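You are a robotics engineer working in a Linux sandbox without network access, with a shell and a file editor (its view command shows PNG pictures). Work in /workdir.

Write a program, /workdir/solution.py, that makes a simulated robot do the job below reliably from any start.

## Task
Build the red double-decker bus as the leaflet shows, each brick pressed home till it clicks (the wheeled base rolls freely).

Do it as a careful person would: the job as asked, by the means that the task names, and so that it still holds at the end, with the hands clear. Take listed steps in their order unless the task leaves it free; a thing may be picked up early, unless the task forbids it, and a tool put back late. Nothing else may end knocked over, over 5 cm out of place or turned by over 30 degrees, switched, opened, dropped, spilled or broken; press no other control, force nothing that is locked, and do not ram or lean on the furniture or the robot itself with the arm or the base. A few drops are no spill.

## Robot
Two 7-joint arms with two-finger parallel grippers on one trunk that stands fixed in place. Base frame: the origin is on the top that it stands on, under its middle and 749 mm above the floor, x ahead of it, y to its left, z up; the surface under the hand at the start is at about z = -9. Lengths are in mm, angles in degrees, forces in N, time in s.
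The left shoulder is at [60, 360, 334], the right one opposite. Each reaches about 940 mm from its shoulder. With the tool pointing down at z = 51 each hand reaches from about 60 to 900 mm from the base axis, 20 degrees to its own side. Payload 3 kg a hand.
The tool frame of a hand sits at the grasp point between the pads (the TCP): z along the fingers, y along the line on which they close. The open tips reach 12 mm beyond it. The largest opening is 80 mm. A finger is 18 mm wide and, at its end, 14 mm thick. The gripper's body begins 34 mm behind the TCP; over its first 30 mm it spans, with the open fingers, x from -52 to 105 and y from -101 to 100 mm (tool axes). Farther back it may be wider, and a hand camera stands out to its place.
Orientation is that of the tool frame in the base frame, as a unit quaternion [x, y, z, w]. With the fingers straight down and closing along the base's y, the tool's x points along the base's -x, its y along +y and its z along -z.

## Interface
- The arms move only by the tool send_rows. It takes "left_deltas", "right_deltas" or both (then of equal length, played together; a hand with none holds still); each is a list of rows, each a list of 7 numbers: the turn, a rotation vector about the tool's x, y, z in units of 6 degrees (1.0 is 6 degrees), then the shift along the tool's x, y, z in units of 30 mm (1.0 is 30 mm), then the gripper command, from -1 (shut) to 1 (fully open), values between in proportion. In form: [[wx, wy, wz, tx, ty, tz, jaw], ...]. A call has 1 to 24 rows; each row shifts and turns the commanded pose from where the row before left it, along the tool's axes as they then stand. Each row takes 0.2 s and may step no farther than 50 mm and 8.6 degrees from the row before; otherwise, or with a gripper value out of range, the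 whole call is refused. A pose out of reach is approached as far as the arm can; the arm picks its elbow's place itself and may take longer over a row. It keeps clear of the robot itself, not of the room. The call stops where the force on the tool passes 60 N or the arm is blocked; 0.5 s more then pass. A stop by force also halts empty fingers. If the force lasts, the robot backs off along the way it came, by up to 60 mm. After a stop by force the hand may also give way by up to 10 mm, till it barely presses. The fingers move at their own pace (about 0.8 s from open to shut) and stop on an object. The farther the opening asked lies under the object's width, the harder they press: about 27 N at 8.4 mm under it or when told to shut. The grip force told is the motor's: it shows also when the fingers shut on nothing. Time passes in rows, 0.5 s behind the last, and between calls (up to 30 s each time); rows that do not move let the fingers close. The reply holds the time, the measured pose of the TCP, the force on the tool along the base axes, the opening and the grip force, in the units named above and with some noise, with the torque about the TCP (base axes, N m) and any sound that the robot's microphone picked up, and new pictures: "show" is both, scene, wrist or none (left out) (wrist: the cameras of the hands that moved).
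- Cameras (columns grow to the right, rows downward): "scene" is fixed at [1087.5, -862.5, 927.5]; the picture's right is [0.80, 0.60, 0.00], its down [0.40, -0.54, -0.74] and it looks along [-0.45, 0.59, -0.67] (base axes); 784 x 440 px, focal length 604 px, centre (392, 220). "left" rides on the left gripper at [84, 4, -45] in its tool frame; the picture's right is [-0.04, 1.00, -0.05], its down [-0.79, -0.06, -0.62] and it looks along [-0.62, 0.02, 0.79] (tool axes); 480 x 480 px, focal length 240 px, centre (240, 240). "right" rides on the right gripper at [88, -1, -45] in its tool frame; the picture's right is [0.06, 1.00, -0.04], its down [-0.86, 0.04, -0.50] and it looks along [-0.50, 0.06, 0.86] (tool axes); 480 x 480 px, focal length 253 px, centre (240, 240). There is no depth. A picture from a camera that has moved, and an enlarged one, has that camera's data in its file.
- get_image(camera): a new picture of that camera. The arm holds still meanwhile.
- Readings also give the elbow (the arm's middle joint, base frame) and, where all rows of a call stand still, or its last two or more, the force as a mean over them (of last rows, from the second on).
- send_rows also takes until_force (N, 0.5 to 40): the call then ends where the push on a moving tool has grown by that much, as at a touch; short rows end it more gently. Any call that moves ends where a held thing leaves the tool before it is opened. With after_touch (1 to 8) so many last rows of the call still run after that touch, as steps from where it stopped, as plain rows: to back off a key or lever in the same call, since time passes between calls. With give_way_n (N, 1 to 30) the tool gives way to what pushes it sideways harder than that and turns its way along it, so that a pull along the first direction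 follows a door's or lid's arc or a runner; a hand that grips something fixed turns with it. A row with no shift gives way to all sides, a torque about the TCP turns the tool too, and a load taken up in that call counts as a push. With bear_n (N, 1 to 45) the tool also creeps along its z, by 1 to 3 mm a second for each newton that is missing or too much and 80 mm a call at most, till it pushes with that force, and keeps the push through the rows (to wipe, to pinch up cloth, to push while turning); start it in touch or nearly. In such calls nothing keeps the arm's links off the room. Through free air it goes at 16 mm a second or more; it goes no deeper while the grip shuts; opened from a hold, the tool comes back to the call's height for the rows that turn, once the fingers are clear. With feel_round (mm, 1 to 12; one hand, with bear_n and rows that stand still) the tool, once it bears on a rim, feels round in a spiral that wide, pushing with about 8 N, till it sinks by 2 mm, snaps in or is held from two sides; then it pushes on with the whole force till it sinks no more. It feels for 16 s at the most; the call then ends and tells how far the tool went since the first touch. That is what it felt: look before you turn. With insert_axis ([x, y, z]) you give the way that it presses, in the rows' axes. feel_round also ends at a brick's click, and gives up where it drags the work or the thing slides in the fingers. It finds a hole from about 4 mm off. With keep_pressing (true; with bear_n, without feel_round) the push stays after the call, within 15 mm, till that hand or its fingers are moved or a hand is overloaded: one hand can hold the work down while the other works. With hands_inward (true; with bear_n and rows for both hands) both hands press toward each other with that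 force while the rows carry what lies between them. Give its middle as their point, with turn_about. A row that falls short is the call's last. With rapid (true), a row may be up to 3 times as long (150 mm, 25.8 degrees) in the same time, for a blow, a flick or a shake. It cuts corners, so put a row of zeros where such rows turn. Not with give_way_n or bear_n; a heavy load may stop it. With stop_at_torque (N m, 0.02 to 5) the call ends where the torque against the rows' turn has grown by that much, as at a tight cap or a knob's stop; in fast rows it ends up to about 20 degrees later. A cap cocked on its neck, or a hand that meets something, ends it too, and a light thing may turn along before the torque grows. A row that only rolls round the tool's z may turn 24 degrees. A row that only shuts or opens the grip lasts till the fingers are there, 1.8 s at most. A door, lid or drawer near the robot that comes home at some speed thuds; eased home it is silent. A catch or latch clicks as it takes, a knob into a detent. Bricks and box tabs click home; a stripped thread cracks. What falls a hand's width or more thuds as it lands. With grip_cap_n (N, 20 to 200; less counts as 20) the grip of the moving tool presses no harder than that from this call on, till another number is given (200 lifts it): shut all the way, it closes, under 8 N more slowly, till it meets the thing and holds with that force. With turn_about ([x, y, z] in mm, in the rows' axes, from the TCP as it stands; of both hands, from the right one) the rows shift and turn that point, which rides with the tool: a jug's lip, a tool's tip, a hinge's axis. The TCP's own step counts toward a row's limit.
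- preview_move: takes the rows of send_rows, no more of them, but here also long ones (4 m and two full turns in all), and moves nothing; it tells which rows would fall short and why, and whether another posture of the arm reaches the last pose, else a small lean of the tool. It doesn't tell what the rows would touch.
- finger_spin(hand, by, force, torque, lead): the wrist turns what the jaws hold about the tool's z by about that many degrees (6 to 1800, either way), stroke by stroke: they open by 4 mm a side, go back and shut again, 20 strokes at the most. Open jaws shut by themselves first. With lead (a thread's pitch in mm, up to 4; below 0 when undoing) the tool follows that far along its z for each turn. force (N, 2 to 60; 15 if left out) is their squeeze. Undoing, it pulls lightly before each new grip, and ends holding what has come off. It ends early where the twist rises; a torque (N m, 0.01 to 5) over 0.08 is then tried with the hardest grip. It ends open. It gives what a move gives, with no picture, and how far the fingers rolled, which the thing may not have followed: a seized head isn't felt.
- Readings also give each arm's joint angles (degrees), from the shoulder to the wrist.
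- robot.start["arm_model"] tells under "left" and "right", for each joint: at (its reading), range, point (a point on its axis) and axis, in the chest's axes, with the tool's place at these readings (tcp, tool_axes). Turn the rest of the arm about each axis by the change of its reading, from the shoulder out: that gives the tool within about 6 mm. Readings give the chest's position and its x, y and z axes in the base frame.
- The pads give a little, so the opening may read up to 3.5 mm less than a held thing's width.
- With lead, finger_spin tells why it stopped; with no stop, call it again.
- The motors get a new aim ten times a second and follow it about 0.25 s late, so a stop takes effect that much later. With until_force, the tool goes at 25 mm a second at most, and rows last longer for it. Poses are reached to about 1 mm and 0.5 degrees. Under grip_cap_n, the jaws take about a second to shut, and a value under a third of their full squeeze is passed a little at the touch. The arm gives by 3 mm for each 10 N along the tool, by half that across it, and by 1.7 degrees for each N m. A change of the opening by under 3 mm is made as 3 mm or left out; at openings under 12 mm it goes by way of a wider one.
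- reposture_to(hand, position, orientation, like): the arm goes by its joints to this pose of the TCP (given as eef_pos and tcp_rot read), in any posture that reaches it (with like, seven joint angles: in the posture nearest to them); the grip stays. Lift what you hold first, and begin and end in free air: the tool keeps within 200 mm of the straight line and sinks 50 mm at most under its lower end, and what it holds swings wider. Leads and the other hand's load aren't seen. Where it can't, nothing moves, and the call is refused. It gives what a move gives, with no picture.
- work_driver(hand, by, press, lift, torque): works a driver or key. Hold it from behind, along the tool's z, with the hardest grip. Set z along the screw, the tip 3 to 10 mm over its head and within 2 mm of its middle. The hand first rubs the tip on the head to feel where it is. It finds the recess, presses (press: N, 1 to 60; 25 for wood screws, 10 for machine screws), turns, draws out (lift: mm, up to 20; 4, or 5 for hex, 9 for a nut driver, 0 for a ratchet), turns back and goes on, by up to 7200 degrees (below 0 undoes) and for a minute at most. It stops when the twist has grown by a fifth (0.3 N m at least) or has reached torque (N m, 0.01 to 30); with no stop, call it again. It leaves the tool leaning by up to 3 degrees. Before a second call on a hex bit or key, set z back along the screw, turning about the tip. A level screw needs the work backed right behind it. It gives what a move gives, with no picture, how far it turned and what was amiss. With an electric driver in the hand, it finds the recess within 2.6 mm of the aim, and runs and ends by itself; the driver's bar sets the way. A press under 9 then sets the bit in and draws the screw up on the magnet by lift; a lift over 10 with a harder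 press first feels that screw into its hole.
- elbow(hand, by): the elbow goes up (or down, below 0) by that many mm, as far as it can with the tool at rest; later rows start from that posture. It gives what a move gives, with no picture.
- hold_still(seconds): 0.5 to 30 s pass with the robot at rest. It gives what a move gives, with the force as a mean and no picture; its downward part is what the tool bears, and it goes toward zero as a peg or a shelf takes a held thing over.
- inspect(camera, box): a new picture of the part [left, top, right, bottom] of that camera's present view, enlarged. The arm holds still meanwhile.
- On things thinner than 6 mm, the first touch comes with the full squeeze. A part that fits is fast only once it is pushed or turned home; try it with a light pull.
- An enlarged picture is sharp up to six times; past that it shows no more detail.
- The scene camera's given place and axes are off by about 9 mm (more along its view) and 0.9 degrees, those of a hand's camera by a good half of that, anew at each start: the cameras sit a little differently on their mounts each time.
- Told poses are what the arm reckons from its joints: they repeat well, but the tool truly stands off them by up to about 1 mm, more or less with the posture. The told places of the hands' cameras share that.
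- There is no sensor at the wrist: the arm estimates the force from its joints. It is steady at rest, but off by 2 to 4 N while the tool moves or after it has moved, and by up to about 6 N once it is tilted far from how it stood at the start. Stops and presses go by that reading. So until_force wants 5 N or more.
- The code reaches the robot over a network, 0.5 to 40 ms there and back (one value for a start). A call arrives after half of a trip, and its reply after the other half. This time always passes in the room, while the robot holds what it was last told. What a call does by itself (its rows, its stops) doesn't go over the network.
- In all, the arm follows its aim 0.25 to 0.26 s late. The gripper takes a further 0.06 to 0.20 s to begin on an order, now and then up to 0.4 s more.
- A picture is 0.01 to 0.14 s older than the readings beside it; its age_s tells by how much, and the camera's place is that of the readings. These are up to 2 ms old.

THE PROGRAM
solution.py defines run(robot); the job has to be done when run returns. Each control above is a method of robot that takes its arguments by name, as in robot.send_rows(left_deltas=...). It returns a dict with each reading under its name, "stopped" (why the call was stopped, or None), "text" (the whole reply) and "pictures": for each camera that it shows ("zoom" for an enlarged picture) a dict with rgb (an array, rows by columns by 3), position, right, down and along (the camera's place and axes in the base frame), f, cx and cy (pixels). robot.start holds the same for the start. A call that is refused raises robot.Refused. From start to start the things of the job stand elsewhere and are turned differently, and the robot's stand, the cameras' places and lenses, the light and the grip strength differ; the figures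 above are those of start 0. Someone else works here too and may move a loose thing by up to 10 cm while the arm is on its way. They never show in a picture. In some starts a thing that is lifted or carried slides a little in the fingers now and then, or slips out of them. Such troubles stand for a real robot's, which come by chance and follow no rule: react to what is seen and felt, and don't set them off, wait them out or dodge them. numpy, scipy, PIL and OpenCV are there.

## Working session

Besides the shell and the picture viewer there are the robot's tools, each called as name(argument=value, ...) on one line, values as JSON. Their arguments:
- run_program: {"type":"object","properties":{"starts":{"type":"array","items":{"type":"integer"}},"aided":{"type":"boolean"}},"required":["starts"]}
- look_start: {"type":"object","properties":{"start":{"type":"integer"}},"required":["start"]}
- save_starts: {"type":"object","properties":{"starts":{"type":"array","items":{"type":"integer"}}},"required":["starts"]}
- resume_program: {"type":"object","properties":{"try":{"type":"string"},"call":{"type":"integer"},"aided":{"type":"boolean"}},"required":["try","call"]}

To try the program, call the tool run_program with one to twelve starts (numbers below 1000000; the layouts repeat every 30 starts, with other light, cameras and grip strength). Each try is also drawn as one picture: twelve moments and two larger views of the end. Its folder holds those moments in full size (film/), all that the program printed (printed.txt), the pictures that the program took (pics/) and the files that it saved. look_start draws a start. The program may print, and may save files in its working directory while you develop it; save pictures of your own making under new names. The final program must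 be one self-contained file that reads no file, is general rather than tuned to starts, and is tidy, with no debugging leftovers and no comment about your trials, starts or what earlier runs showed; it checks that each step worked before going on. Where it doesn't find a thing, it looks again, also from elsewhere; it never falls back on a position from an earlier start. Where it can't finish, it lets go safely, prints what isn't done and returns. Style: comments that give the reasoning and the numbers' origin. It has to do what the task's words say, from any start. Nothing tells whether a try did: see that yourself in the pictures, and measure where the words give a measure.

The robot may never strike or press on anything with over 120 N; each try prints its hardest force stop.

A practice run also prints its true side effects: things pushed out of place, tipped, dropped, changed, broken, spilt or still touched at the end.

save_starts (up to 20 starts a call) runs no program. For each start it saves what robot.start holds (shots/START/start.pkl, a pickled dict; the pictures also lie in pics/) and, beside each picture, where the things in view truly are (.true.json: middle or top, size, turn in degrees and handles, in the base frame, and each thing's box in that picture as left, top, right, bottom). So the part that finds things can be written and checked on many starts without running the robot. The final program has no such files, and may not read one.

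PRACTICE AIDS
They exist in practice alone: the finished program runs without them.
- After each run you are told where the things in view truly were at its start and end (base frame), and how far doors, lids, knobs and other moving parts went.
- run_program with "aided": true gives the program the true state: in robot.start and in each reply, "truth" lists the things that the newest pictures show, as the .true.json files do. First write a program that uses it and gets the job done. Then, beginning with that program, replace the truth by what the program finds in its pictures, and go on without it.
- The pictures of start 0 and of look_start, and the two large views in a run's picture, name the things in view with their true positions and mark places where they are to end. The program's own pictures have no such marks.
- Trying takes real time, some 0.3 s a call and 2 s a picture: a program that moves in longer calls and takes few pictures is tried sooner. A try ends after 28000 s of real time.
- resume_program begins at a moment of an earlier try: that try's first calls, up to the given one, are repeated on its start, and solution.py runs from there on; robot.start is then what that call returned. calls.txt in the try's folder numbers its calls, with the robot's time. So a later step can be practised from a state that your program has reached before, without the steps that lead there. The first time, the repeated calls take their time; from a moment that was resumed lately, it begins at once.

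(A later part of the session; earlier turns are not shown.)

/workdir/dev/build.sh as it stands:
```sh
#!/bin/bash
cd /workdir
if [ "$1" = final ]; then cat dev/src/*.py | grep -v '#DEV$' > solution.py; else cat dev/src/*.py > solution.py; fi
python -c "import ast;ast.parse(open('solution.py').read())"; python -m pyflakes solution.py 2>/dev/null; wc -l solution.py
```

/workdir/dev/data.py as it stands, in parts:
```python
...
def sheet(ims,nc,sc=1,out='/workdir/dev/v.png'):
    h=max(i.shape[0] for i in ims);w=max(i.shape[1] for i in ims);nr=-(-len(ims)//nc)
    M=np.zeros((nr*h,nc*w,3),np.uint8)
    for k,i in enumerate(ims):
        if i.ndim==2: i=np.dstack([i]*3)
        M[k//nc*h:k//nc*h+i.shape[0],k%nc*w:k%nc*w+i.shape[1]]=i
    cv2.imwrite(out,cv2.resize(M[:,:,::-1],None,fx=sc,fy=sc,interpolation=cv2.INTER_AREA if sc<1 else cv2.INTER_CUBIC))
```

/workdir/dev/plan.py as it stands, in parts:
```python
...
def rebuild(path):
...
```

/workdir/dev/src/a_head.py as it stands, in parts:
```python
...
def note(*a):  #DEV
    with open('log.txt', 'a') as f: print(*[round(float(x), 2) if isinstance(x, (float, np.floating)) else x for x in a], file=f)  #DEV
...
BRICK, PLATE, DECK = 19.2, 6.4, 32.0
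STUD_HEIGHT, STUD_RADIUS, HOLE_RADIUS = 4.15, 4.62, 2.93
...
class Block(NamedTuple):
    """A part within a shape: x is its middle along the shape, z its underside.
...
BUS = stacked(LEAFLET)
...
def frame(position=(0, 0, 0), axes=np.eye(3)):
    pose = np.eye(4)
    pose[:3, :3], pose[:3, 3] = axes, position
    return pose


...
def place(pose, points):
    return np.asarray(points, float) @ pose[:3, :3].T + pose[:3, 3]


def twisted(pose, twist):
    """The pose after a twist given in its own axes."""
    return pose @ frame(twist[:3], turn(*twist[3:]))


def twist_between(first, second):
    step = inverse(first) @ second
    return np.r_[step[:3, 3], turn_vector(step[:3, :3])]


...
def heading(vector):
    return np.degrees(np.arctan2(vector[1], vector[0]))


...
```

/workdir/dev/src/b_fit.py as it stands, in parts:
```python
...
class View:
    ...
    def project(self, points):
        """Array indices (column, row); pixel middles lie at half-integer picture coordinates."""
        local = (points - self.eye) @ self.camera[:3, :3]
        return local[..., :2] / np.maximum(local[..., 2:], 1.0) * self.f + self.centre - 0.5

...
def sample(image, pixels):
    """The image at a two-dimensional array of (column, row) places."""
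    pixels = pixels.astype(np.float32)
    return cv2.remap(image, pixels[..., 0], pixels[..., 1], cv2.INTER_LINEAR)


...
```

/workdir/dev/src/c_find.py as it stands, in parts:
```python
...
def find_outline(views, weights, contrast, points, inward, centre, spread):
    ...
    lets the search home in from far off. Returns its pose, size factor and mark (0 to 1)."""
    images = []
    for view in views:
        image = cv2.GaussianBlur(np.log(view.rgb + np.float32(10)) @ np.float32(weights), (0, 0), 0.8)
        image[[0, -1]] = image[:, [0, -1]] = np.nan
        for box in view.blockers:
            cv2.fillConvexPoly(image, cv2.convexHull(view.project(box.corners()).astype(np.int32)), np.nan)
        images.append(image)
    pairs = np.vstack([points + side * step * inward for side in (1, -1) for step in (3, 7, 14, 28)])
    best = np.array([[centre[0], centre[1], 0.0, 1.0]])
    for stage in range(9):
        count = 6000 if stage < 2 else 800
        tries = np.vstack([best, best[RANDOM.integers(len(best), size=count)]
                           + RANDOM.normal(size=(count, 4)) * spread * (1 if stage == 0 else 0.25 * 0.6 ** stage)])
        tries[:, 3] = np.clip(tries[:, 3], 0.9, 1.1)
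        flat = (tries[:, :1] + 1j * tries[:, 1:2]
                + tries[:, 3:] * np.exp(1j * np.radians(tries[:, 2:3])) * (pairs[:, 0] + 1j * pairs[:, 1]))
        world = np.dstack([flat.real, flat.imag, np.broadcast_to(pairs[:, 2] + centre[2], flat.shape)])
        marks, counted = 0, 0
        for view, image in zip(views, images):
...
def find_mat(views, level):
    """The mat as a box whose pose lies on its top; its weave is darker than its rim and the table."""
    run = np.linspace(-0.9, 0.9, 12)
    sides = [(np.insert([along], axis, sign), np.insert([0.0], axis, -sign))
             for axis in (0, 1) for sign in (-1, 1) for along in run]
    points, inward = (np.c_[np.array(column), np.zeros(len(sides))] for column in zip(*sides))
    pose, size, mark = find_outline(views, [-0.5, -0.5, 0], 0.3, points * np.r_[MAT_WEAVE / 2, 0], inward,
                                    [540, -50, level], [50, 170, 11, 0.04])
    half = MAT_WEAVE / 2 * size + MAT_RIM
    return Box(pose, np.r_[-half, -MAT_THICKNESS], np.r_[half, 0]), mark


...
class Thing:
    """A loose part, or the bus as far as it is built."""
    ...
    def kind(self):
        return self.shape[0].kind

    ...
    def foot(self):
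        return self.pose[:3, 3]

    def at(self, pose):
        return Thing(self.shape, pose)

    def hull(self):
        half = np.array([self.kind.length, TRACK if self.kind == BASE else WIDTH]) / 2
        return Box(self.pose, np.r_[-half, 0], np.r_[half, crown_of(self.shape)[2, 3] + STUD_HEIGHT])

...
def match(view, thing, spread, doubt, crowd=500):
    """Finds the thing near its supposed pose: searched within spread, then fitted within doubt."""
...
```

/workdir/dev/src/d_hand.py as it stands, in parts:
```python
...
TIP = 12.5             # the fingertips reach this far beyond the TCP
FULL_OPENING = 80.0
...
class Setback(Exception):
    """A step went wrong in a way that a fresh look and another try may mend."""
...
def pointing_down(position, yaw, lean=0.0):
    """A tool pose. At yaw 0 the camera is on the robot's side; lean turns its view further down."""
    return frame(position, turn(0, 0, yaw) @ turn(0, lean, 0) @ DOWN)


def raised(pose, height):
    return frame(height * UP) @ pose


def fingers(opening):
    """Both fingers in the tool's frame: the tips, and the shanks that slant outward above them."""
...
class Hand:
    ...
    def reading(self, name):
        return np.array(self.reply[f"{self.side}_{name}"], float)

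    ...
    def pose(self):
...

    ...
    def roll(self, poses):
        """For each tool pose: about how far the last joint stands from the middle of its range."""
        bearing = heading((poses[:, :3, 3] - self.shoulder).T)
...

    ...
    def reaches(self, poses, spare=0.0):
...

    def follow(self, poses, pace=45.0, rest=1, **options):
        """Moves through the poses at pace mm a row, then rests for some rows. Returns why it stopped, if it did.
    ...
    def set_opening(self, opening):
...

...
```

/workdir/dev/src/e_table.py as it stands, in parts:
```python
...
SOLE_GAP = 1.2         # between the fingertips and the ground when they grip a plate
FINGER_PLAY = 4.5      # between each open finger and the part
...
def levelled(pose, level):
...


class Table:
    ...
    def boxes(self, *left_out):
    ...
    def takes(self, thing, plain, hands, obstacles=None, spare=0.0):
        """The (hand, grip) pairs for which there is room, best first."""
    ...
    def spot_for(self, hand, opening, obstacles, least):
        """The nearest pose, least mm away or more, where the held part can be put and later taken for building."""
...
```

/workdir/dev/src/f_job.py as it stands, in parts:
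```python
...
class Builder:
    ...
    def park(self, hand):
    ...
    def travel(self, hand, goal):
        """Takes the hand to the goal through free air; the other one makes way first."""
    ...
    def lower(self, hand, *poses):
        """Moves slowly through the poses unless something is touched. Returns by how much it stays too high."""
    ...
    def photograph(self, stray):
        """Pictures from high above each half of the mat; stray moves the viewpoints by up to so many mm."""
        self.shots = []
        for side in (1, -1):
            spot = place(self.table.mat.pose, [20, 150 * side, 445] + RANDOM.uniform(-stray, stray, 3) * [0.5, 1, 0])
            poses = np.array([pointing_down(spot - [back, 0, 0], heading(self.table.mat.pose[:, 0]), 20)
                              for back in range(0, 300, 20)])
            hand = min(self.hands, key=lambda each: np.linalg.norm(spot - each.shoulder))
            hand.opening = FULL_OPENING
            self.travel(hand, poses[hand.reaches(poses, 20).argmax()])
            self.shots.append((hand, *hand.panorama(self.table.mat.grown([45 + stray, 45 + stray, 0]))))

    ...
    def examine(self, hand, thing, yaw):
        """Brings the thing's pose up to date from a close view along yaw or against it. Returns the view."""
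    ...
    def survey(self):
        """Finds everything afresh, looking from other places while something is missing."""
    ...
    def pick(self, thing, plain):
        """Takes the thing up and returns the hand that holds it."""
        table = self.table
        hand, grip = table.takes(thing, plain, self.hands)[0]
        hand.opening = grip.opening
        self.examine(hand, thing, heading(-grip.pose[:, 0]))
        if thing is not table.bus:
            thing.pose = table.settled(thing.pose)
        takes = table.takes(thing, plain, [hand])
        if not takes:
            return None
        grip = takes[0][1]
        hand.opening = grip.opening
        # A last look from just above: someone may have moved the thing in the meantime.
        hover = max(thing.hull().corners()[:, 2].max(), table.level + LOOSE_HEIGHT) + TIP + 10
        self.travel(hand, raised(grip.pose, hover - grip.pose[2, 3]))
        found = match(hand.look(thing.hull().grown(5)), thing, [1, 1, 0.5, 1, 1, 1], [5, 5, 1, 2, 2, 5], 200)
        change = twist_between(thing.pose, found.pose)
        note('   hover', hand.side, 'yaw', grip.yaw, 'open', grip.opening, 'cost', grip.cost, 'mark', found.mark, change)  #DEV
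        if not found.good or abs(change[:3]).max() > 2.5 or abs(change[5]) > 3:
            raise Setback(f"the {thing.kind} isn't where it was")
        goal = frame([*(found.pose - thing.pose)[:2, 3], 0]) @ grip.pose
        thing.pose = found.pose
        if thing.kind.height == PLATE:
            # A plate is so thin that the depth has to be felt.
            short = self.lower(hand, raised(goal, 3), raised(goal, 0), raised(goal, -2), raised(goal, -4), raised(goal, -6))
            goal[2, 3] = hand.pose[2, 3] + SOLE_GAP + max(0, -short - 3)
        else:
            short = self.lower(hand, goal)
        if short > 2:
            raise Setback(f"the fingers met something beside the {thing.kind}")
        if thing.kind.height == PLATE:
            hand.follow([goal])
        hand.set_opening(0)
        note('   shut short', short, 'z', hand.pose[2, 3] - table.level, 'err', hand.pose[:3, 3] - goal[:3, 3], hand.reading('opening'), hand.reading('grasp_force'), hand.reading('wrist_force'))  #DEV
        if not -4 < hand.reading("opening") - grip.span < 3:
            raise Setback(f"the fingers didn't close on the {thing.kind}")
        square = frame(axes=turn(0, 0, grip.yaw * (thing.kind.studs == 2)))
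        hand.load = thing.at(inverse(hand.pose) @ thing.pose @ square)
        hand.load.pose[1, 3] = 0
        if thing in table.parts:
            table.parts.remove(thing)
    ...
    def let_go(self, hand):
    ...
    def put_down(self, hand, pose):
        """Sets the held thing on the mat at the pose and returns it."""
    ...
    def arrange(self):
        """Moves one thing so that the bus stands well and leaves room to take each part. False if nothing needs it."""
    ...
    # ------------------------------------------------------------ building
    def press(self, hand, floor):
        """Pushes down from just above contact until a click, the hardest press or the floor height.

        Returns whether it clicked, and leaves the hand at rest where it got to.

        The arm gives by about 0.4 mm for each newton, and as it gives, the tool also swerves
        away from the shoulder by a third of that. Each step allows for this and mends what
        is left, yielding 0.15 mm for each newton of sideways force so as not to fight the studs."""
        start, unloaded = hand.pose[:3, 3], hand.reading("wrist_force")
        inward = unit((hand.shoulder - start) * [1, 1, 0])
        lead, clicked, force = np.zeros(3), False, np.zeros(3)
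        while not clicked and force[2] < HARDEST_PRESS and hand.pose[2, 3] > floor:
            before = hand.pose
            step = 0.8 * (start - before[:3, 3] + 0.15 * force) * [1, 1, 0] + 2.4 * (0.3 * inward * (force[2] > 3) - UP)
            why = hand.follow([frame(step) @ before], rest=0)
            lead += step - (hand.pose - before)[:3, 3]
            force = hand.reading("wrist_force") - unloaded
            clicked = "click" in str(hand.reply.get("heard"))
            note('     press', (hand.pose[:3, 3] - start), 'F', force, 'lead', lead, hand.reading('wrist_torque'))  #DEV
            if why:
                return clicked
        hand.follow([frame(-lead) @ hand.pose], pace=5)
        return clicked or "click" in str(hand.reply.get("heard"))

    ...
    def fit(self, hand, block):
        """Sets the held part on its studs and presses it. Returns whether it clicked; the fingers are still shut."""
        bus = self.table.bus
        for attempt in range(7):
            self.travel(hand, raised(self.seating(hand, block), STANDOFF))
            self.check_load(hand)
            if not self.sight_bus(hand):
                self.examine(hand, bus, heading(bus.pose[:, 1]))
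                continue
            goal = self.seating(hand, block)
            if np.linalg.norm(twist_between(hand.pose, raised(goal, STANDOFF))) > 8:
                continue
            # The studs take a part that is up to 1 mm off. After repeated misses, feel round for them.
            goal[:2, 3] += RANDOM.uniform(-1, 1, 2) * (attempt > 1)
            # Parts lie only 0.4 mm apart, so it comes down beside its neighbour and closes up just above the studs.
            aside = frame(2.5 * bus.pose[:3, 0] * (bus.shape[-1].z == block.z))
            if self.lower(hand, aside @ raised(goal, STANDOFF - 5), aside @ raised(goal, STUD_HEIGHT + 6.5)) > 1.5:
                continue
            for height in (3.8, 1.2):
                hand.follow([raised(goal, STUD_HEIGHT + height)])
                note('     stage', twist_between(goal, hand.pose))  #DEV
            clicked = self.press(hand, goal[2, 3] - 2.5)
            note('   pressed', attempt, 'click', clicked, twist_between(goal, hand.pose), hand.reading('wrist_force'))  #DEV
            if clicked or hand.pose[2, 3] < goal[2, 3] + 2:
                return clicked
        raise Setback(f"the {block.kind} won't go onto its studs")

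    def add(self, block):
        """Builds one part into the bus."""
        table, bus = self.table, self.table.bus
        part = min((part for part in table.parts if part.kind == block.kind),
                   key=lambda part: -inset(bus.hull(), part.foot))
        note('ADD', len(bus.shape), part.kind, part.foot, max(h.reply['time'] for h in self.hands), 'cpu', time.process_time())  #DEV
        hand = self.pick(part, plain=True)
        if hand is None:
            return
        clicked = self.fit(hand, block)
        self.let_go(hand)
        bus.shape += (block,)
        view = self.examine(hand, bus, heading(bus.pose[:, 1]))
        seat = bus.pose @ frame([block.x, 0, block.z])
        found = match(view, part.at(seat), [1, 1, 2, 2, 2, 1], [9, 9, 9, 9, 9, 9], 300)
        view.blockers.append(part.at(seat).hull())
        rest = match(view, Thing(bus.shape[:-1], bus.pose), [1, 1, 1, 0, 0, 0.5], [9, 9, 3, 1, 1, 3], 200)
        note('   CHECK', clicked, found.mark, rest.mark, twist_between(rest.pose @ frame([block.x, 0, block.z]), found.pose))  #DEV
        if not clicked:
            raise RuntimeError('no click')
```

```bash
cd /workdir; cat > dev/lg.sh <<'E'
#!/bin/bash
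grep -vE '^    (red|blue|black|white|yellow) |^   cal ' "$1/log.txt" | cut -c1-${2:-210}
E
chmod +x dev/lg.sh; for s in 1 29; do echo == $s; dev/lg.sh runs/014_start$s | head -24; done
```

```text
== 1
mat [516.48   0.67   0.  ] -8.72 [169.82 349.62   0.  ] 0.67 board [324.79  51.28  -9.  ] -8.15 0.73
mat [518.27   1.7    7.74] -8.08 [168.59 346.99   0.  ] 0.7 board [325.87  45.44  -1.26] -7.49 0.85
SITE [437.89 129.93   7.74] 81.92 from [436.89 139.72   7.43] 96.68
MOVE blue 2x4 brick [728.55 333.01   4.88] 58.2
   examine left blue 2x4 brick mark 0.9 change [-1.03 -1.51 -0.12 -0.03  0.22 -0.27] z -2.61 tilt 11.81
   hover left yaw 270 open 72.6 cost -7.25 mark 0.89 [-0.07  0.03 -0.27 -0.11 -0.19  0.04]
   shut short 0.28 z 15.76 err [ 0.68 -0.26 -0.22] 62.8 41.1 [0.7 1.1 0.6]
   load mark 0.87 [ 0.35 -0.22  0.5   0.52 -0.2   0.05] sd [0.03 0.11 0.07 0.13 0.13 0.19]
   put blue 2x4 brick [682.52 269.69   7.74] 52.05 short 0.46 [0.2 0.8 0.6]
MOVE BUS [436.89 139.72   7.43] [437.89 129.93   7.74] 81.92
   examine left black 2x10 base mark 0.47 change [-0.87 -0.35 -0.49  0.24  0.11 -0.21] z -0.79 tilt 0.31
SETBACK the black 2x10 base isn't where it was
mat [518.45   0.86   7.74] -8.14 [168.74 347.31   0.  ] 0.73 board [325.98  46.21  -1.26] -7.51 0.84
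mat [518.4    2.14   7.74] -8.23 [168.48 346.74   0.  ] 0.74 board [325.87  45.76  -1.26] -7.46 0.85
mat [518.26   5.4    7.74] -8.45 [167.06 343.7    0.  ] 0.69 board [325.98  45.54  -1.26] -7.58 0.84
SETBACK not to be seen: black 2x10 base
mat [518.58   0.49   7.74] -8.15 [169.01 347.87   0.  ] 0.73 board [326.2   46.54  -1.26] -7.46 0.85
mat [516.54  -0.8    7.74] -8.73 [169.82 349.62   0.  ] 0.74 board [325.88  45.61  -1.26] -7.51 0.85
mat [515.54  -0.94   7.74] -8.63 [169.9  349.79   0.  ] 0.74 board [325.89  46.95  -1.26] -7.4 0.85
SETBACK not to be seen: blue 2x4 brick
== 29
mat [ 560.57 -253.29    0.  ] 11.93 [171.63 353.48   0.  ] 0.74 board [ 328.38 -257.84   -9.  ] 18.43 0.94
mat [ 558.25 -256.64    3.05] 11.86 [169.83 349.64   0.  ] 0.75 board [ 328.94 -260.55   -5.95] 18.18 0.94
SITE [ 430.71 -127.69    3.05] 101.86 from [ 401.44 -215.57    2.83] 105.73
MOVE red 2x4 brick [ 467.34 -131.65    3.05] 53.5
   examine right red 2x4 brick mark 0.86 change [ 0.95  0.97 -0.39 -0.03 -0.13  0.02] z -0.39 tilt 0.13
   hover right yaw 0 open 40.6 cost -7.25 mark 0.86 [ 0.    0.37  0.03 -0.08 -0.06  0.05]
   shut short 0.85 z 19.85 err [-0.3   0.16  0.85] 30.4 58.4 [ 0.   0.7 -0.2]
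   load mark 0.82 [ 0.45 -0.24  0.29 -0.09 -0.22 -0.35] sd [0.14 0.03 0.07 0.12 0.07 0.07]
   put red 2x4 brick [ 550.29 -113.83    3.05] 11.6 short 0.82 [ 1.1 -0.7  1.3]
MOVE blue 2x4 brick [477.77 -34.72   3.05] 53.5
   examine right blue 2x4 brick mark 0.88 change [-0.26  1.55  0.21  0.08  0.06 -0.02] z 0.21 tilt 0.1
   hover right yaw 90 open 72.6 cost -7.25 mark 0.9 [ 0.09  0.1   0.01  0.16 -0.02 -0.  ]
   shut short -0.35 z 18.75 err [-0.16  0.07 -0.25] 62.8 57.7 [1. 0. 1.]
   load mark 0.8 [ 0.2   0.57  0.06 -0.4  -0.04  0.03] sd [0.04 0.14 0.07 0.15 0.13 0.22]
   put blue 2x4 brick [532.37 -26.86   3.05] 11.7 short 0.68 [-0.3 -0.4  2.2]
MOVE white 2x3 plate [ 769.96 -582.32    2.07] 53.5
   examine right white 2x3 plate mark 0.9 change [ 0.61  0.04 -1.74 -0.24 -0.34  0.01] z -2.58 tilt 12.1
   hover right yaw 180 open 40.6 cost -7.25 mark 0.33 [-0.27  0.08 -0.82  0.16 -1.59 -0.19]
SETBACK the white 2x3 plate isn't where it was
mat [ 557.62 -256.18    3.05] 11.96 [169.91 349.81   0.  ] 0.74 board [ 328.67 -260.48   -5.95] 18.2 0.94
mat [ 558.05 -255.59    3.05] 11.88 [169.45 348.82   0.  ] 0.74 board [ 328.9  -259.83   -5.95] 18.2 0.93
mat [ 558.29 -255.39    3.05] 11.91 [169.69 349.33   0.  ] 0.73 board [ 328.88 -261.14   -5.95] 18.27 0.95
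SETBACK not to be seen: white 2x3 plate
mat [ 557.68 -256.54    3.05] 11.9 [169.88 349.74   0.  ] 0.74 board [ 328.75 -260.24   -5.95] 18.27 0.94
```

```bash
cd /workdir/dev; cat > t10.py <<'E'
from plan import *
ims=[]
for p in ['../runs/014_start1/survey1.pkl','../runs/013_start2/survey1.pkl']:
    b=rebuild(p);t=b.table
    for col in(0,1):
      for k in range(2):
        mat,m=find_mat([v[col] for v in b.views],t.level);print(col,mat.pose[:3,3],round(heading(mat.pose[:,0]),2),mat.high,round(m,2))
    for v in b.views:
        M=v[1];X,Y=np.mgrid[-200:200:.85,-400:400:.85];P=place(mat.pose,np.dstack([X,Y,X*0]))
        im=sample(M.rgb,M.project(P));im[(abs(abs(X)-mat.high[0])<.45)&(Y%20<8)|(abs(abs(Y)-mat.high[1])<.45)&(X%20<8)]=(0,0,255);ims.append(im)
sheet(ims,2)
E
python t10.py
```

```text
0 [518.27   1.79   7.74] -8.07 [168.65 347.1    0.  ] 0.7
0 [518.15   1.7    7.74] -8.1 [168.65 347.12   0.  ] 0.7
1 [517.38  -3.2    7.74] -8.7 [171.73 353.71   0.  ] 0.71
1 [518.54   2.24   7.74] -8.05 [169.01 347.88   0.  ] 0.69
0 [524.21   8.61   1.19] 12.18 [169.72 349.39   0.  ] 0.76
0 [523.99   8.48   1.19] 12.18 [169.73 349.42   0.  ] 0.76
1 [524.88   7.79   1.19] 11.98 [169.58 349.1    0.  ] 0.75
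1 [524.68   7.75   1.19] 11.95 [169.62 349.18   0.  ] 0.75
```

View /workdir/dev/v.png

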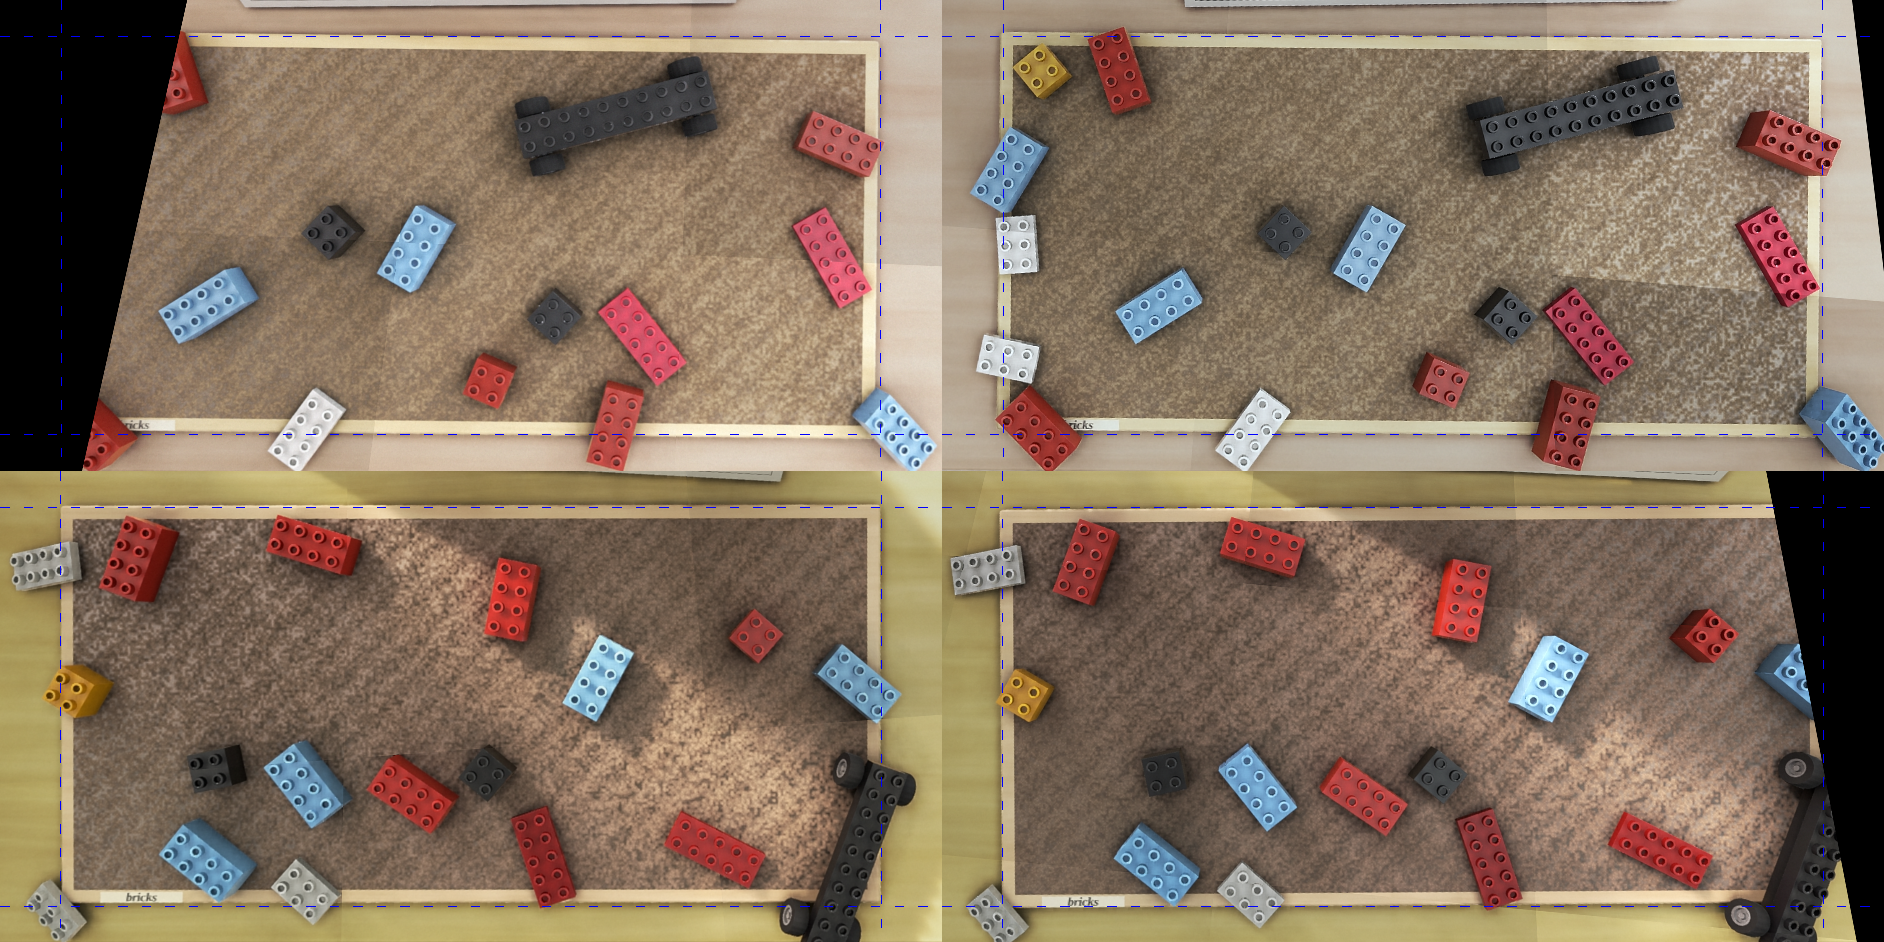

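```bash
cd /workdir/dev; python - <<'E'
p='/workdir/dev/src/c_find.py';s=open(p).read()
s=s.replace("for step in (3, 7, 14, 28)","for step in (1, 3, 7, 14, 28)").replace("run = np.linspace(-0.9, 0.9, 12)","run = np.linspace(-0.92, 0.92, 18)")
s=s.replace("    for stage in range(9):\n        count = 6000 if stage < 2 else 800","    for stage in range(11):\n        count = 5000 if stage < 2 else 600")
open(p,'w').write(s)
p='/workdir/dev/src/f_job.py';s=open(p).read()
s=s.replace('''        hand, grip = table.takes(thing, plain, self.hands)[0]
        hand.opening = grip.opening
''','''        hand, grip = table.takes(thing, plain, self.hands)[0]
''')
open(p,'w').write(s)
E
python t10.py; ./build.sh
```

```text
0 [517.72  -1.09   7.74] -8.69 [169.84 349.67   0.  ] 0.67
0 [517.8   -1.     7.74] -8.67 [169.85 349.68   0.  ] 0.67
1 [517.2   -1.61   7.74] -8.62 [170.32 350.69   0.  ] 0.67
1 [517.21  -1.58   7.74] -8.62 [170.32 350.69   0.  ] 0.67
0 [523.68   7.41   1.19] 12.08 [169.66 349.27   0.  ] 0.68
0 [523.62   7.52   1.19] 12.04 [169.6  349.14   0.  ] 0.68
1 [523.58   7.19   1.19] 12.28 [170.11 350.23   0.  ] 0.68
1 [523.54   7.17   1.19] 12.29 [170.1  350.22   0.  ] 0.68
1454 solution.py
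```

run_program(starts=[1,29])

```text
start 1: the program ran to its end; ended at 413 s after 261 calls; force stops 0; side effects: none; picture: runs/015_start1/film.png
truly, at the start (base frame, mm): black wheeled base middle [437.0, 139.0, 26.0], turned -83.0 degrees; red two-by-four brick middle [485.0, 319.0, 20.0], turned 59.0 degrees; red two-by-four brick middle [348.0, -224.0, 20.0], turned 11.0 degrees; yellow two-by-two brick middle [339.0, -288.0, 20.0], turned -59.0 degrees; black two-by-two brick middle [594.0, 66.0, 20.0], turned -140.0 degrees; light blue two-by-four brick middle [729.0, 334.0, 17.0], turned 36.0 degrees; light blue two-by-four brick middle [416.0, -326.0, 20.0], turned -39.0 degrees; white two-by-three building plate middle [573.0, -352.0, 13.0], turned 70.0 degrees; white two-by-four building plate middle [662.0, -156.0, 13.0], turned 136.0 degrees; white two-by-three building plate middle [479.0, -331.0, 13.0], turned -4.0 degrees; red two-by-four brick middle [634.0, -332.0, 20.0], turned -144.0 degrees; red two-by-four brick middle [691.0, 102.0, 20.0], turned -23.0 degrees; black two-by-two brick middle [499.0, -108.0, 20.0], turned 38.0 degrees; light blue two-by-four brick middle [522.0, -41.0, 20.0], turned 142.0 degrees; red two-by-two brick middle [640.0, 5.0, 20.0], turned 59.0 degrees; light blue two-by-four brick middle [545.0, -218.0, 20.0], turned 114.0 degrees
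truly, at the end (base frame, mm): black wheeled base middle [437.0, 129.0, 26.0], turned -100.0 degrees; red two-by-four brick middle [428.0, 82.0, 52.0], turned 80.0 degrees; red two-by-four brick middle [348.0, -224.0, 20.0], turned 11.0 degrees; yellow two-by-two brick middle [448.0, 192.0, 52.0], turned -10.0 degrees; black two-by-two brick middle [425.0, 66.0, 71.0], turned 170.0 degrees; light blue two-by-four brick middle [445.0, 176.0, 71.0], turned 80.0 degrees; light blue two-by-four brick middle [416.0, -326.0, 20.0], turned -39.0 degrees; white two-by-three building plate middle [573.0, -352.0, 13.0], turned 70.0 degrees; white two-by-four building plate middle [662.0, -156.0, 13.0], turned 136.0 degrees; white two-by-three building plate middle [479.0, -331.0, 13.0], turned -4.0 degrees; red two-by-four brick middle [634.0, -332.0, 20.0], turned -144.0 degrees; red two-by-four brick middle [440.0, 145.0, 52.0], turned -100.0 degrees; black two-by-two brick middle [499.0, -108.0, 20.0], turned 38.0 degrees; light blue two-by-four brick middle [434.0, 113.0, 71.0], turned 80.0 degrees; red two-by-two brick middle [640.0, 5.0, 20.0], turned 59.0 degrees; light blue two-by-four brick middle [545.0, -218.0, 20.0], turned 114.0 degrees
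the fingers met something beside the white 2x3 plate
the fingers met something beside the white 2x3 plate
the fingers met something beside the white 2x3 plate

start 29: the program ran to its end; ended at 201 s after 110 calls; force stops 0; side effects: none; picture: runs/015_start29/film.png
truly, at the start (base frame, mm): black wheeled base middle [401.0, -215.0, 21.0], turned 106.0 degrees; red two-by-four brick middle [486.0, -557.0, 14.0], turned 39.0 degrees; red two-by-four brick middle [466.0, -131.0, 14.0], turned 74.0 degrees; yellow two-by-two brick middle [586.0, -570.0, 14.0], turned -149.0 degrees; black two-by-two brick middle [617.0, -308.0, 14.0], turned -44.0 degrees; light blue two-by-four brick middle [477.0, -33.0, 14.0], turned 16.0 degrees; light blue two-by-four brick middle [525.0, -617.0, 14.0], turned -51.0 degrees; white two-by-three building plate middle [769.0, -583.0, 5.0], turned 129.0 degrees; white two-by-four building plate middle [661.0, -551.0, 8.0], turned 152.0 degrees; white two-by-three building plate middle [694.0, -409.0, 8.0], turned 61.0 degrees; red two-by-four brick middle [601.0, -429.0, 14.0], turned 168.0 degrees; red two-by-four brick middle [478.0, -444.0, 14.0], turned -135.0 degrees; black two-by-two brick middle [627.0, -375.0, 14.0], turned -170.0 degrees; light blue two-by-four brick middle [621.0, 104.0, 14.0], turned -91.0 degrees; red two-by-two brick middle [650.0, -69.0, 14.0], turned 27.0 degrees; light blue two-by-four brick middle [573.0, -239.0, 14.0], turned 42.0 degrees
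truly, at the end (base frame, mm): black wheeled base middle [401.0, -215.0, 21.0], turned 106.0 degrees; red two-by-four brick middle [486.0, -557.0, 14.0], turned 39.0 degrees; red two-by-four brick middle [549.0, -113.0, 14.0], turned 12.0 degrees; yellow two-by-two brick middle [586.0, -570.0, 14.0], turned -149.0 degrees; black two-by-two brick middle [617.0, -308.0, 14.0], turned -44.0 degrees; light blue two-by-four brick middle [531.0, -26.0, 14.0], turned 12.0 degrees; light blue two-by-four brick middle [525.0, -617.0, 14.0], turned -51.0 degrees; white two-by-three building plate middle [769.0, -583.0, 5.0], turned 129.0 degrees; white two-by-four building plate middle [661.0, -551.0, 8.0], turned 152.0 degrees; white two-by-three building plate middle [694.0, -409.0, 8.0], turned 61.0 degrees; red two-by-four brick middle [601.0, -429.0, 14.0], turned 168.0 degrees; red two-by-four brick middle [478.0, -444.0, 14.0], turned -135.0 degrees; black two-by-two brick middle [627.0, -375.0, 14.0], turned -170.0 degrees; light blue two-by-four brick middle [621.0, 104.0, 14.0], turned -91.0 degrees; red two-by-two brick middle [650.0, -69.0, 14.0], turned 27.0 degrees; light blue two-by-four brick middle [573.0, -239.0, 14.0], turned 42.0 degrees
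the fingers met something beside the white 2x3 plate
the fingers met something beside the white 2x3 plate
the fingers met something beside the white 2x3 plate
```

```bash
cd /workdir; dev/lg.sh runs/015_start1 260| sed 's/stopped in row/row/; s/the force on the tool changed.*far as the/../' | sed -n '10,75p'; dev/lg.sh runs/015_start1 300 | grep -E 'CHECK|pressed|ADD'; dev/lg.sh runs/015_start1 300 | grep -B3 SETBACK | head -5;  dev/lg.sh runs/015_start29 300 | grep -B3 SETBACK | head -5
```

```text
MOVE BUS [436.54 139.91   7.54] [437.77 129.42   7.79] 81.53
   examine left black 2x10 base mark 0.71 change [-1.39 -0.78 -0.53 -0.26  0.28 -0.29] z -0.79 tilt 0.12
   hover left yaw 180 open 40.6 cost -7.23 mark 0.71 [-0.01 -0.18  0.43  0.    0.07 -0.04]
   shut short 0.4 z 34.11 err [0.27 0.23 0.4 ] 30.8 40.7 [0.9 0.4 0.8]
   load mark 0.7 [-0.01 -0.3   0.42 -0.04  0.03  0.14] sd [0.05 0.04 0.06 0.21 0.06 0.04]
   put black 2x10 base [437.62 128.96   7.79] 81.49 short 0.56 [-0.6  1.6  2.8]
   examine left black 2x10 base mark 0.72 change [ 0.43 -0.05 -0.5  -0.42 -0.   -0.04] z -0.5 tilt 0.42
ADD 1 red 2x4 brick [484.42 320.34   7.79] 127.9 cpu 38.05
   examine left red 2x4 brick mark 0.79 change [-0.81 -1.61 -0.34 -0.01 -0.   -0.32] z -0.34 tilt 0.01
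   hover left yaw 180 open 40.6 cost -7.25 mark 0.88 [-0.62 -0.51 -0.58 -0.11  0.13  0.1 ]
   shut short 0.11 z 19.11 err [-0.29  0.58  0.11] 30.8 41.4 [2.  0.8 0.8]
   load mark 0.83 [ 0.4  -0.14  0.69  0.06 -0.21  0.02] sd [0.13 0.02 0.08 0.12 0.08 0.07]
   bus mark 0.7 [-0.07 -0.01  0.12  0.42 -0.   -0.03] sd [0.05 0.04 0.15 0.19 0.17 0.07]
     stage [ 0.6  -0.3  -8.59 -0.14  0.12 -0.18]
     stage [-0.79 -0.1  -4.89  0.07 -0.3   0.31]
     press [-0.1  0.  -0.8] F [-0.1  0.1  2.9] lead [ 0.1  0.  -1.6] [0.21 0.08 0.12]
     press [-0.2 -0.5 -1.1] F [-2.4  0.6 11.3] lead [ 0.27  0.51 -3.7 ] [0.23 0.13 0.19]
     press [ 0.2  0.5 -1.4] F [-1.3  0.4 15.8] lead [-0.84  0.42 -5.8 ] [0.16 0.07 0.05]
     press [ 0.2  0.1 -1.5] F [-1.7  0.5 20.8] lead [-1.73  0.9  -8.1 ] [0.14 0.11 0.08]
     press [-0.2 -0.2 -1.7] F [-1.5  0.3 25.6] lead [ -2.27   1.61 -10.3 ] [0.12 0.12 0.04]
     press [ 0.1  0.4 -4.1] F [ 0.9  0.1 23.9] lead [ -3.16   1.64 -10.3 ] [0.14 0.15 0.16]
     press [ 0.1  0.4 -4.2] F [ 0.9 -0.2 32.3] lead [ -3.71   1.77 -12.6 ] [0.48 0.23 0.1 ]
      heard click 153.7
     press [ 0.1  0.3 -4.3] F [ 1.4 -0.5 37.3] lead [ -4.25   1.96 -14.9 ] [0.76 0.38 0.08]
   pressed 0 click True [ 0.5  -0.21 -0.59  0.01 -0.05  0.31] [ 0.4 -1.   0.5]
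   examine left black 2x10 base mark 0.72 change [ 0.8  -0.44 -0.33 -0.31 -0.05 -0.42] z -0.7 tilt 0.31
   CHECK True 0.8 0.64 [ 0.17  0.52  0.71  0.43 -0.23  0.09]
ADD 2 red 2x4 brick [691.21 104.21   7.79] 159.9 cpu 39.22
   examine left red 2x4 brick mark 0.86 change [-1.07  1.56 -0.65  0.06  0.21 -0.1 ] z -0.65 tilt 0.22
   hover left yaw 180 open 40.6 cost -7.25 mark 0.85 [ 0.02  0.19 -0.38 -0.06  0.34  0.02]
   shut short 0.31 z 19.61 err [ 0.32 -0.39  0.61] 30.6 41.0 [ 0.3 -0.6 -0.8]
   load mark 0.85 [ 0.31 -0.2   0.35 -0.08 -0.33 -0.01] sd [0.13 0.02 0.08 0.13 0.08 0.07]
   bus mark 0.71 [-0.18  0.04  0.15  0.3   0.08 -0.02] sd [0.11 0.16 0.29 0.19 0.18 0.15]
     stage [-0.51 -0.04 -8.12 -0.01 -0.07  0.12]
     stage [-0.36 -0.47 -5.12 -0.01 -0.07  0.12]
     press [ 0.5  0.1 -1.1] F [-1.2  0.2  4.7] lead [-0.5 -0.1 -1.3] [0.18 0.24 0.22]
     press [ 0.5  0.3 -1.2] F [-0.1  0.1  8.5] lead [-1.67 -0.   -3.6 ] [0.1  0.21 0.14]
     press [ 0.3 -0.4 -1.4] F [ 1.   0.  16.1] lead [-2.51  0.83 -5.8 ] [0.15 0.22 0.11]
     press [ 0.3  0.2 -1.5] F [ 1.7 -0.1 22.1] lead [-3.25  0.9  -8.1 ] [0.04 0.19 0.08]
     press [ 0.   0.7 -1.8] F [ 2.4  0.  26.6] lead [ -3.62   0.58 -10.2 ] [0.05 0.09 0.08]
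     press [ 0.   0.4 -4.1] F [ 1.3 -0.1 28.7] lead [ -3.96   0.68 -10.3 ] [0.15 0.08 0.12]
      heard click 180.8
     press [ 0.  -0.3 -4.4] F [ 1.9  0.  32.7] lead [ -4.43   1.4  -12.4 ] [0.15 0.32 0.07]
   pressed 0 click True [ 0.02 -0.12 -1.03 -0.16  0.11  0.12] [0.7 1.  0.5]
   examine left black 2x10 base mark 0.71 change [ 0.46  0.12  0.09 -0.48 -0.12 -0.24] z -0.46 tilt 0.49
   CHECK True 0.75 0.72 [ 0.33 -0.3   0.05 -0.91 -0.59 -0.36]
ADD 3 yellow 2x2 brick [ 338.92 -287.05    7.79] 186.8 cpu 40.36
   examine right yellow 2x2 brick mark 0.95 change [ 0.04 -0.03  0.25  0.09 -0.12 -0.08] z 0.25 tilt 0.15
   hover right yaw 0 open 40.6 cost -7.25 mark 0.96 [-0.07 -0.23  0.19  0.08 -0.17  0.01]
   shut short 0.01 z 19.01 err [-0.13 -0.32  0.01] 30.8 40.9 [ 1.  -0.3  1.3]
   load mark 0.92 [-0.09  0.3   0.3  -0.02  0.15 -0.01] sd [0.15 0.03 0.08 0.13 0.11 0.16]
   bus mark 0.82 [ 0.02 -0.24  1.12  0.44  0.15  0.29] sd [0.03 0.03 0.08 0.17 0.09 0.05]
     stage [ 0.16  0.02 -8.28  0.05  0.14 -0.23]
     stage [ 0.   -0.15 -4.58  0.05  0.14  0.26]
     press [ 0.1  0.3 -1.3] F [-1.1 -0.3  1.8] lead [-0.1 -0.3 -1.1] [0.05 0.29 0.06]
     press [ 0.  -0.2 -1.6] F [-1.3 -0.3  6.6] lead [-0.21 -0.08 -3.2 ] [0.   0.23 0.14]
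     press [ 0.   0.1 -1.7] F [-1.8 -0.2 10.7] lead [-0.78 -0.84 -5.5 ] [-0.01  0.23  0.12]
     press [ 0.  -0.1 -1.8] F [-1.1 -0.6 13.8] lead [-1.41 -1.34 -7.8 ] [-0.01  0.26  0.15]
      heard click 215.0
     press [-0.5 -1.5 -4.6] F [-0.8 -1.1 15. ] lead [-1.46 -0.52 -7.4 ] [0.02 0.2  0.1 ]
   pressed 0 click True [ 1.54  0.12  0.03  0.2  -0.04  0.26] [ 1.4 -1.6  1.4]
   examine right black 2x10 base mark 0.8 change [-1.63 -0.31 -0.16 -0.42 -0.17 -0.22] z 0.51 tilt 0.48
   CHECK True 0.74 0.8 [ 0.26 -0.1  -0.19  0.19 -0.16 -0.1 ]
ADD 4 black 2x2 brick [593.74  66.84   7.79] 220.9 cpu 41.57
   examine left black 2x2 brick mark 0.88 change [-1.8   0.44 -0.87  0.01  0.4  -0.38] z -0.87 tilt 0.4
   hover left yaw 180 open 40.6 cost -7.25 mark 0.88 [ 0.34 -0.14 -0.67 -0.1  -0.23  0.04]
ADD 1 red 2x4 brick [484.42 320.34   7.79] 127.9 cpu 38.05
   pressed 0 click True [ 0.5  -0.21 -0.59  0.01 -0.05  0.31] [ 0.4 -1.   0.5]
   CHECK True 0.8 0.64 [ 0.17  0.52  0.71  0.43 -0.23  0.09]
ADD 2 red 2x4 brick [691.21 104.21   7.79] 159.9 cpu 39.22
   pressed 0 click True [ 0.02 -0.12 -1.03 -0.16  0.11  0.12] [0.7 1.  0.5]
   CHECK True 0.75 0.72 [ 0.33 -0.3   0.05 -0.91 -0.59 -0.36]
ADD 3 yellow 2x2 brick [ 338.92 -287.05    7.79] 186.8 cpu 40.36
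   pressed 0 click True [ 1.54  0.12  0.03  0.2  -0.04  0.26] [ 1.4 -1.6  1.4]
   CHECK True 0.74 0.8 [ 0.26 -0.1  -0.19  0.19 -0.16 -0.1 ]
ADD 4 black 2x2 brick [593.74  66.84   7.79] 220.9 cpu 41.57
   pressed 0 click True [ 0.63 -0.05 -0.17  0.02 -0.04  0.04] [1.7 0.4 1.5]
   CHECK True 0.77 0.71 [-0.92 -0.94 -1.26 -0.25  0.56 -0.25]
ADD 5 blue 2x4 brick [522.13 -40.22   7.79] 250.8 cpu 42.77
   pressed 0 click True [ 0.57  0.01 -0.44 -0.02 -0.22  0.09] [ 0.6 -0.1  0.9]
   CHECK True 0.87 0.8 [-0.   -0.19  0.39  0.11 -0.25  0.08]
ADD 6 blue 2x4 brick [685.37 268.34   7.79] 285.2 cpu 44.12
   pressed 0 click True [ 0.75 -0.14 -0.02  0.04 -0.19  0.43] [1.3 0.4 0.7]
   CHECK True 0.71 0.76 [ 0.41  0.1  -0.56 -0.53  0.03 -0.09]
ADD 7 white 2x3 plate [ 479.07 -330.29    7.79] 322.3 cpu 45.61
ADD 7 white 2x3 plate [ 479.27 -330.34    7.79] 352.9 cpu 57.89
ADD 7 white 2x3 plate [ 479.34 -330.1     7.79] 388.4 cpu 70.28
   examine right white 2x3 plate mark 0.9 change [ 0.04  0.69  0.36 -0.11  0.03 -0.13] z 0.36 tilt 0.11
   hover right yaw 180 open 40.6 cost -7.25 mark 0.87 [-0.08  0.3   0.34 -0.08  0.03 -0.  ]
      stopped 337.4 stopped in row 10 (right hand): the force on the tool changed by as much as was asked; the commanded pose now lies on the row's line, as far along as  [ 479.7 -330.9   20.5] [ 2.5 -1.7  1.5] 39.6
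SETBACK the fingers met something beside the white 2x3 plate
--
   examine right white 2x3 plate mark 0.9 change [-0.44  0.67 -1.92  0.01 -0.14 -0.07] z -2.81 tilt 12.07
   hover right yaw 180 open 40.6 cost -7.25 mark 0.9 [ 0.2  -0.27  0.18 -0.02  0.17 -0.08]
      stopped 128.9 stopped in row 11 (right hand): the force on the tool changed by as much as was asked; the commanded pose now lies on the row's line, as far along as  [ 770.9 -584.7   11.6] [0.1 0.4 0.7] 39.4
SETBACK the fingers met something beside the white 2x3 plate
--
```

```bash
cd /workdir/dev; python - <<'E'
p='/workdir/dev/src/f_job.py';s=open(p).read()
a=s.index("        if thing.kind.height == PLATE:\n            # A plate is so thin");b=s.index("        hand.set_opening(0)")
s=s[:a]+'''        # A plate is so thin that the ground beside it has to be felt.
        probe = 4.0 * (thing.kind.height == PLATE)
        short = self.lower(hand, *(raised(goal, height) for height in np.arange(2, -probe - 1, -2))) - probe
        if short > 2:
            raise Setback(f"the fingers met something beside the {thing.kind}")
        if probe:
            hand.follow([raised(goal, max(short + SOLE_GAP, -1))])
'''+s[b:]
s=s.replace('''            for height in (3.8, 1.2):
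                hand.follow([raised(goal, STUD_HEIGHT + height)])
                note('     stage', twist_between(goal, hand.pose))  #DEV
            clicked = self.press(hand, goal[2, 3] - 2.5)
''','''            for _ in range(4):
                hand.follow([raised(goal, STUD_HEIGHT + 4.5), raised(goal, STUD_HEIGHT + 1.5)])
                note('     stage', twist_between(goal, hand.pose))  #DEV
                if np.linalg.norm((hand.pose - goal)[:2, 3]) < 0.6:
                    break
            clicked = self.press(hand, goal[2, 3])
''')
s=s.replace('''    def press(self, hand, floor):
        """Pushes down from just above contact until a click, the hardest press or the floor height.
''','''    def press(self, hand, home):
        """Pushes down from just above contact until the part clicks, with the tool at about the height home.
''')
s=s.replace("hand.pose[2, 3] > floor:","hand.pose[2, 3] > home - 3:")
s=s.replace('''            clicked = "click" in str(hand.reply.get("heard"))
''','''            clicked = "click" in str(hand.reply.get("heard")) and hand.pose[2, 3] < home + 2
''')
a=s.index("        clicked = self.fit(hand, block)")
s=s[:a]+'''        clicked = self.fit(hand, block)
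        self.let_go(hand)
        bus.shape += (block,)
        for attempt in range(3):
            off = self.off_seat(hand)
            note('   CHECK', clicked, off)  #DEV
            if off is None or np.linalg.norm(off[:2]) > 2.5:
                break
            if off[2] < 2 and (clicked or attempt == 2):
                return
            clicked = self.press_with_fingertips(hand, off[2])
        bus.shape = bus.shape[:-1]
        if off is None:
            raise Setback(f"the {block.kind} didn't stay on the bus")
        table.parts.append(part.at(twisted(bus.pose @ frame([block.x, 0, block.z]), off)))

    def off_seat(self, hand):
        """By what twist the newest part is off its place, as seen from the side; None if it isn't there."""
        bus = self.table.bus
        *older, block = bus.shape
        view, seat = self.examine(hand, bus, heading(bus.pose[:, 1])), frame([block.x, 0, block.z])
        part = Thing((Block(block.kind),), bus.pose @ seat)
        found = match(view, part, [1, 1, 2, 2, 2, 1], [9] * 6, 300)
        view.blockers.append(part.at(found.pose).hull())
        rest = match(view, Thing(tuple(older), bus.pose), [1, 1, 1, 0, 0, 0.5], [9, 9, 3, 1, 1, 3], 200)
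        note('   marks', found.mark, rest.mark)  #DEV
        if found.good:
            return twist_between((rest.pose if rest.good else bus.pose) @ seat, found.pose)
        return None

    def press_with_fingertips(self, hand, proud):
        """Presses on the newest part from above, for when it slides in the grip before it clicks."""
        bus, block = self.table.bus, self.table.bus.shape[-1]
        homes = np.array([levelled(bus.pose, bus.foot[2]) @ pointing_down([block.x, 0, block.top + STUD_HEIGHT + TIP], yaw)
                          for yaw in (0, 180)])
        home = homes[abs(hand.roll(homes)).argmin()]
        hand.set_opening(0)
        self.travel(hand, raised(home, 15))
        self.lower(hand, raised(home, max(proud, 0) + 2.5))
        return self.press(hand, home[2, 3])

    def empty_hands(self):
        """Puts down whatever is still held, and opens the fingers."""
        table = self.table
        for hand in self.hands:
            if hand.load and hand.reading("opening") > PLATE:
                self.put_down(hand, table.spot_for(hand, hand.reading("opening") + 2 * FINGER_PLAY, table.boxes(), 0))
            elif hand.opening == 0:
                self.let_go(hand)
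        table.carried = None
'''
s=s.replace('''        self.examine(hand, thing, heading(-grip.pose[:, 0]))
''','''        self.examine(hand, thing, heading(-grip.pose[:, 0]))
''')
s=s.replace('''            hand.opening = FULL_OPENING
            self.travel(hand, poses[hand.reaches(poses, 20).argmax()])
''','''            self.travel(hand, poses[hand.reaches(poses, 20).argmax()])
''')
open(p,'w').write(s)
E
cat > src/g_run.py <<'E'


def run(robot):
    builder = Builder(robot)
    for attempt in range(5):
        try:
            builder.empty_hands()
            builder.survey()
            for _ in range(60):
                if len(builder.table.bus.shape) == len(BUS):
                    break
                if not builder.arrange():
                    builder.add(BUS[len(builder.table.bus.shape)])
            print('ok', attempt, len(builder.table.bus.shape))
            break
        except Setback as setback:
            print(len(builder.table.bus.shape) if builder.table.bus else 0, str(setback)[:150]); note('SETBACK', setback)
            if 'not to be seen' in str(setback): break
    for hand in builder.hands: builder.park(hand)
E
./build.sh; python plan.py ../runs/015_start29/survey1.pkl
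```

```text
1492 solution.py
015_start29 4 3.1 0.2 ['blue 2x4 brick(t0 y90 c-7.2)', 'red 2x4 brick(t0 y0 c-7.2)', 'white 2x3 plate(t12 y270 c-7.0)', 'black 2x10 base(t0 y0 c-7.2)']
```

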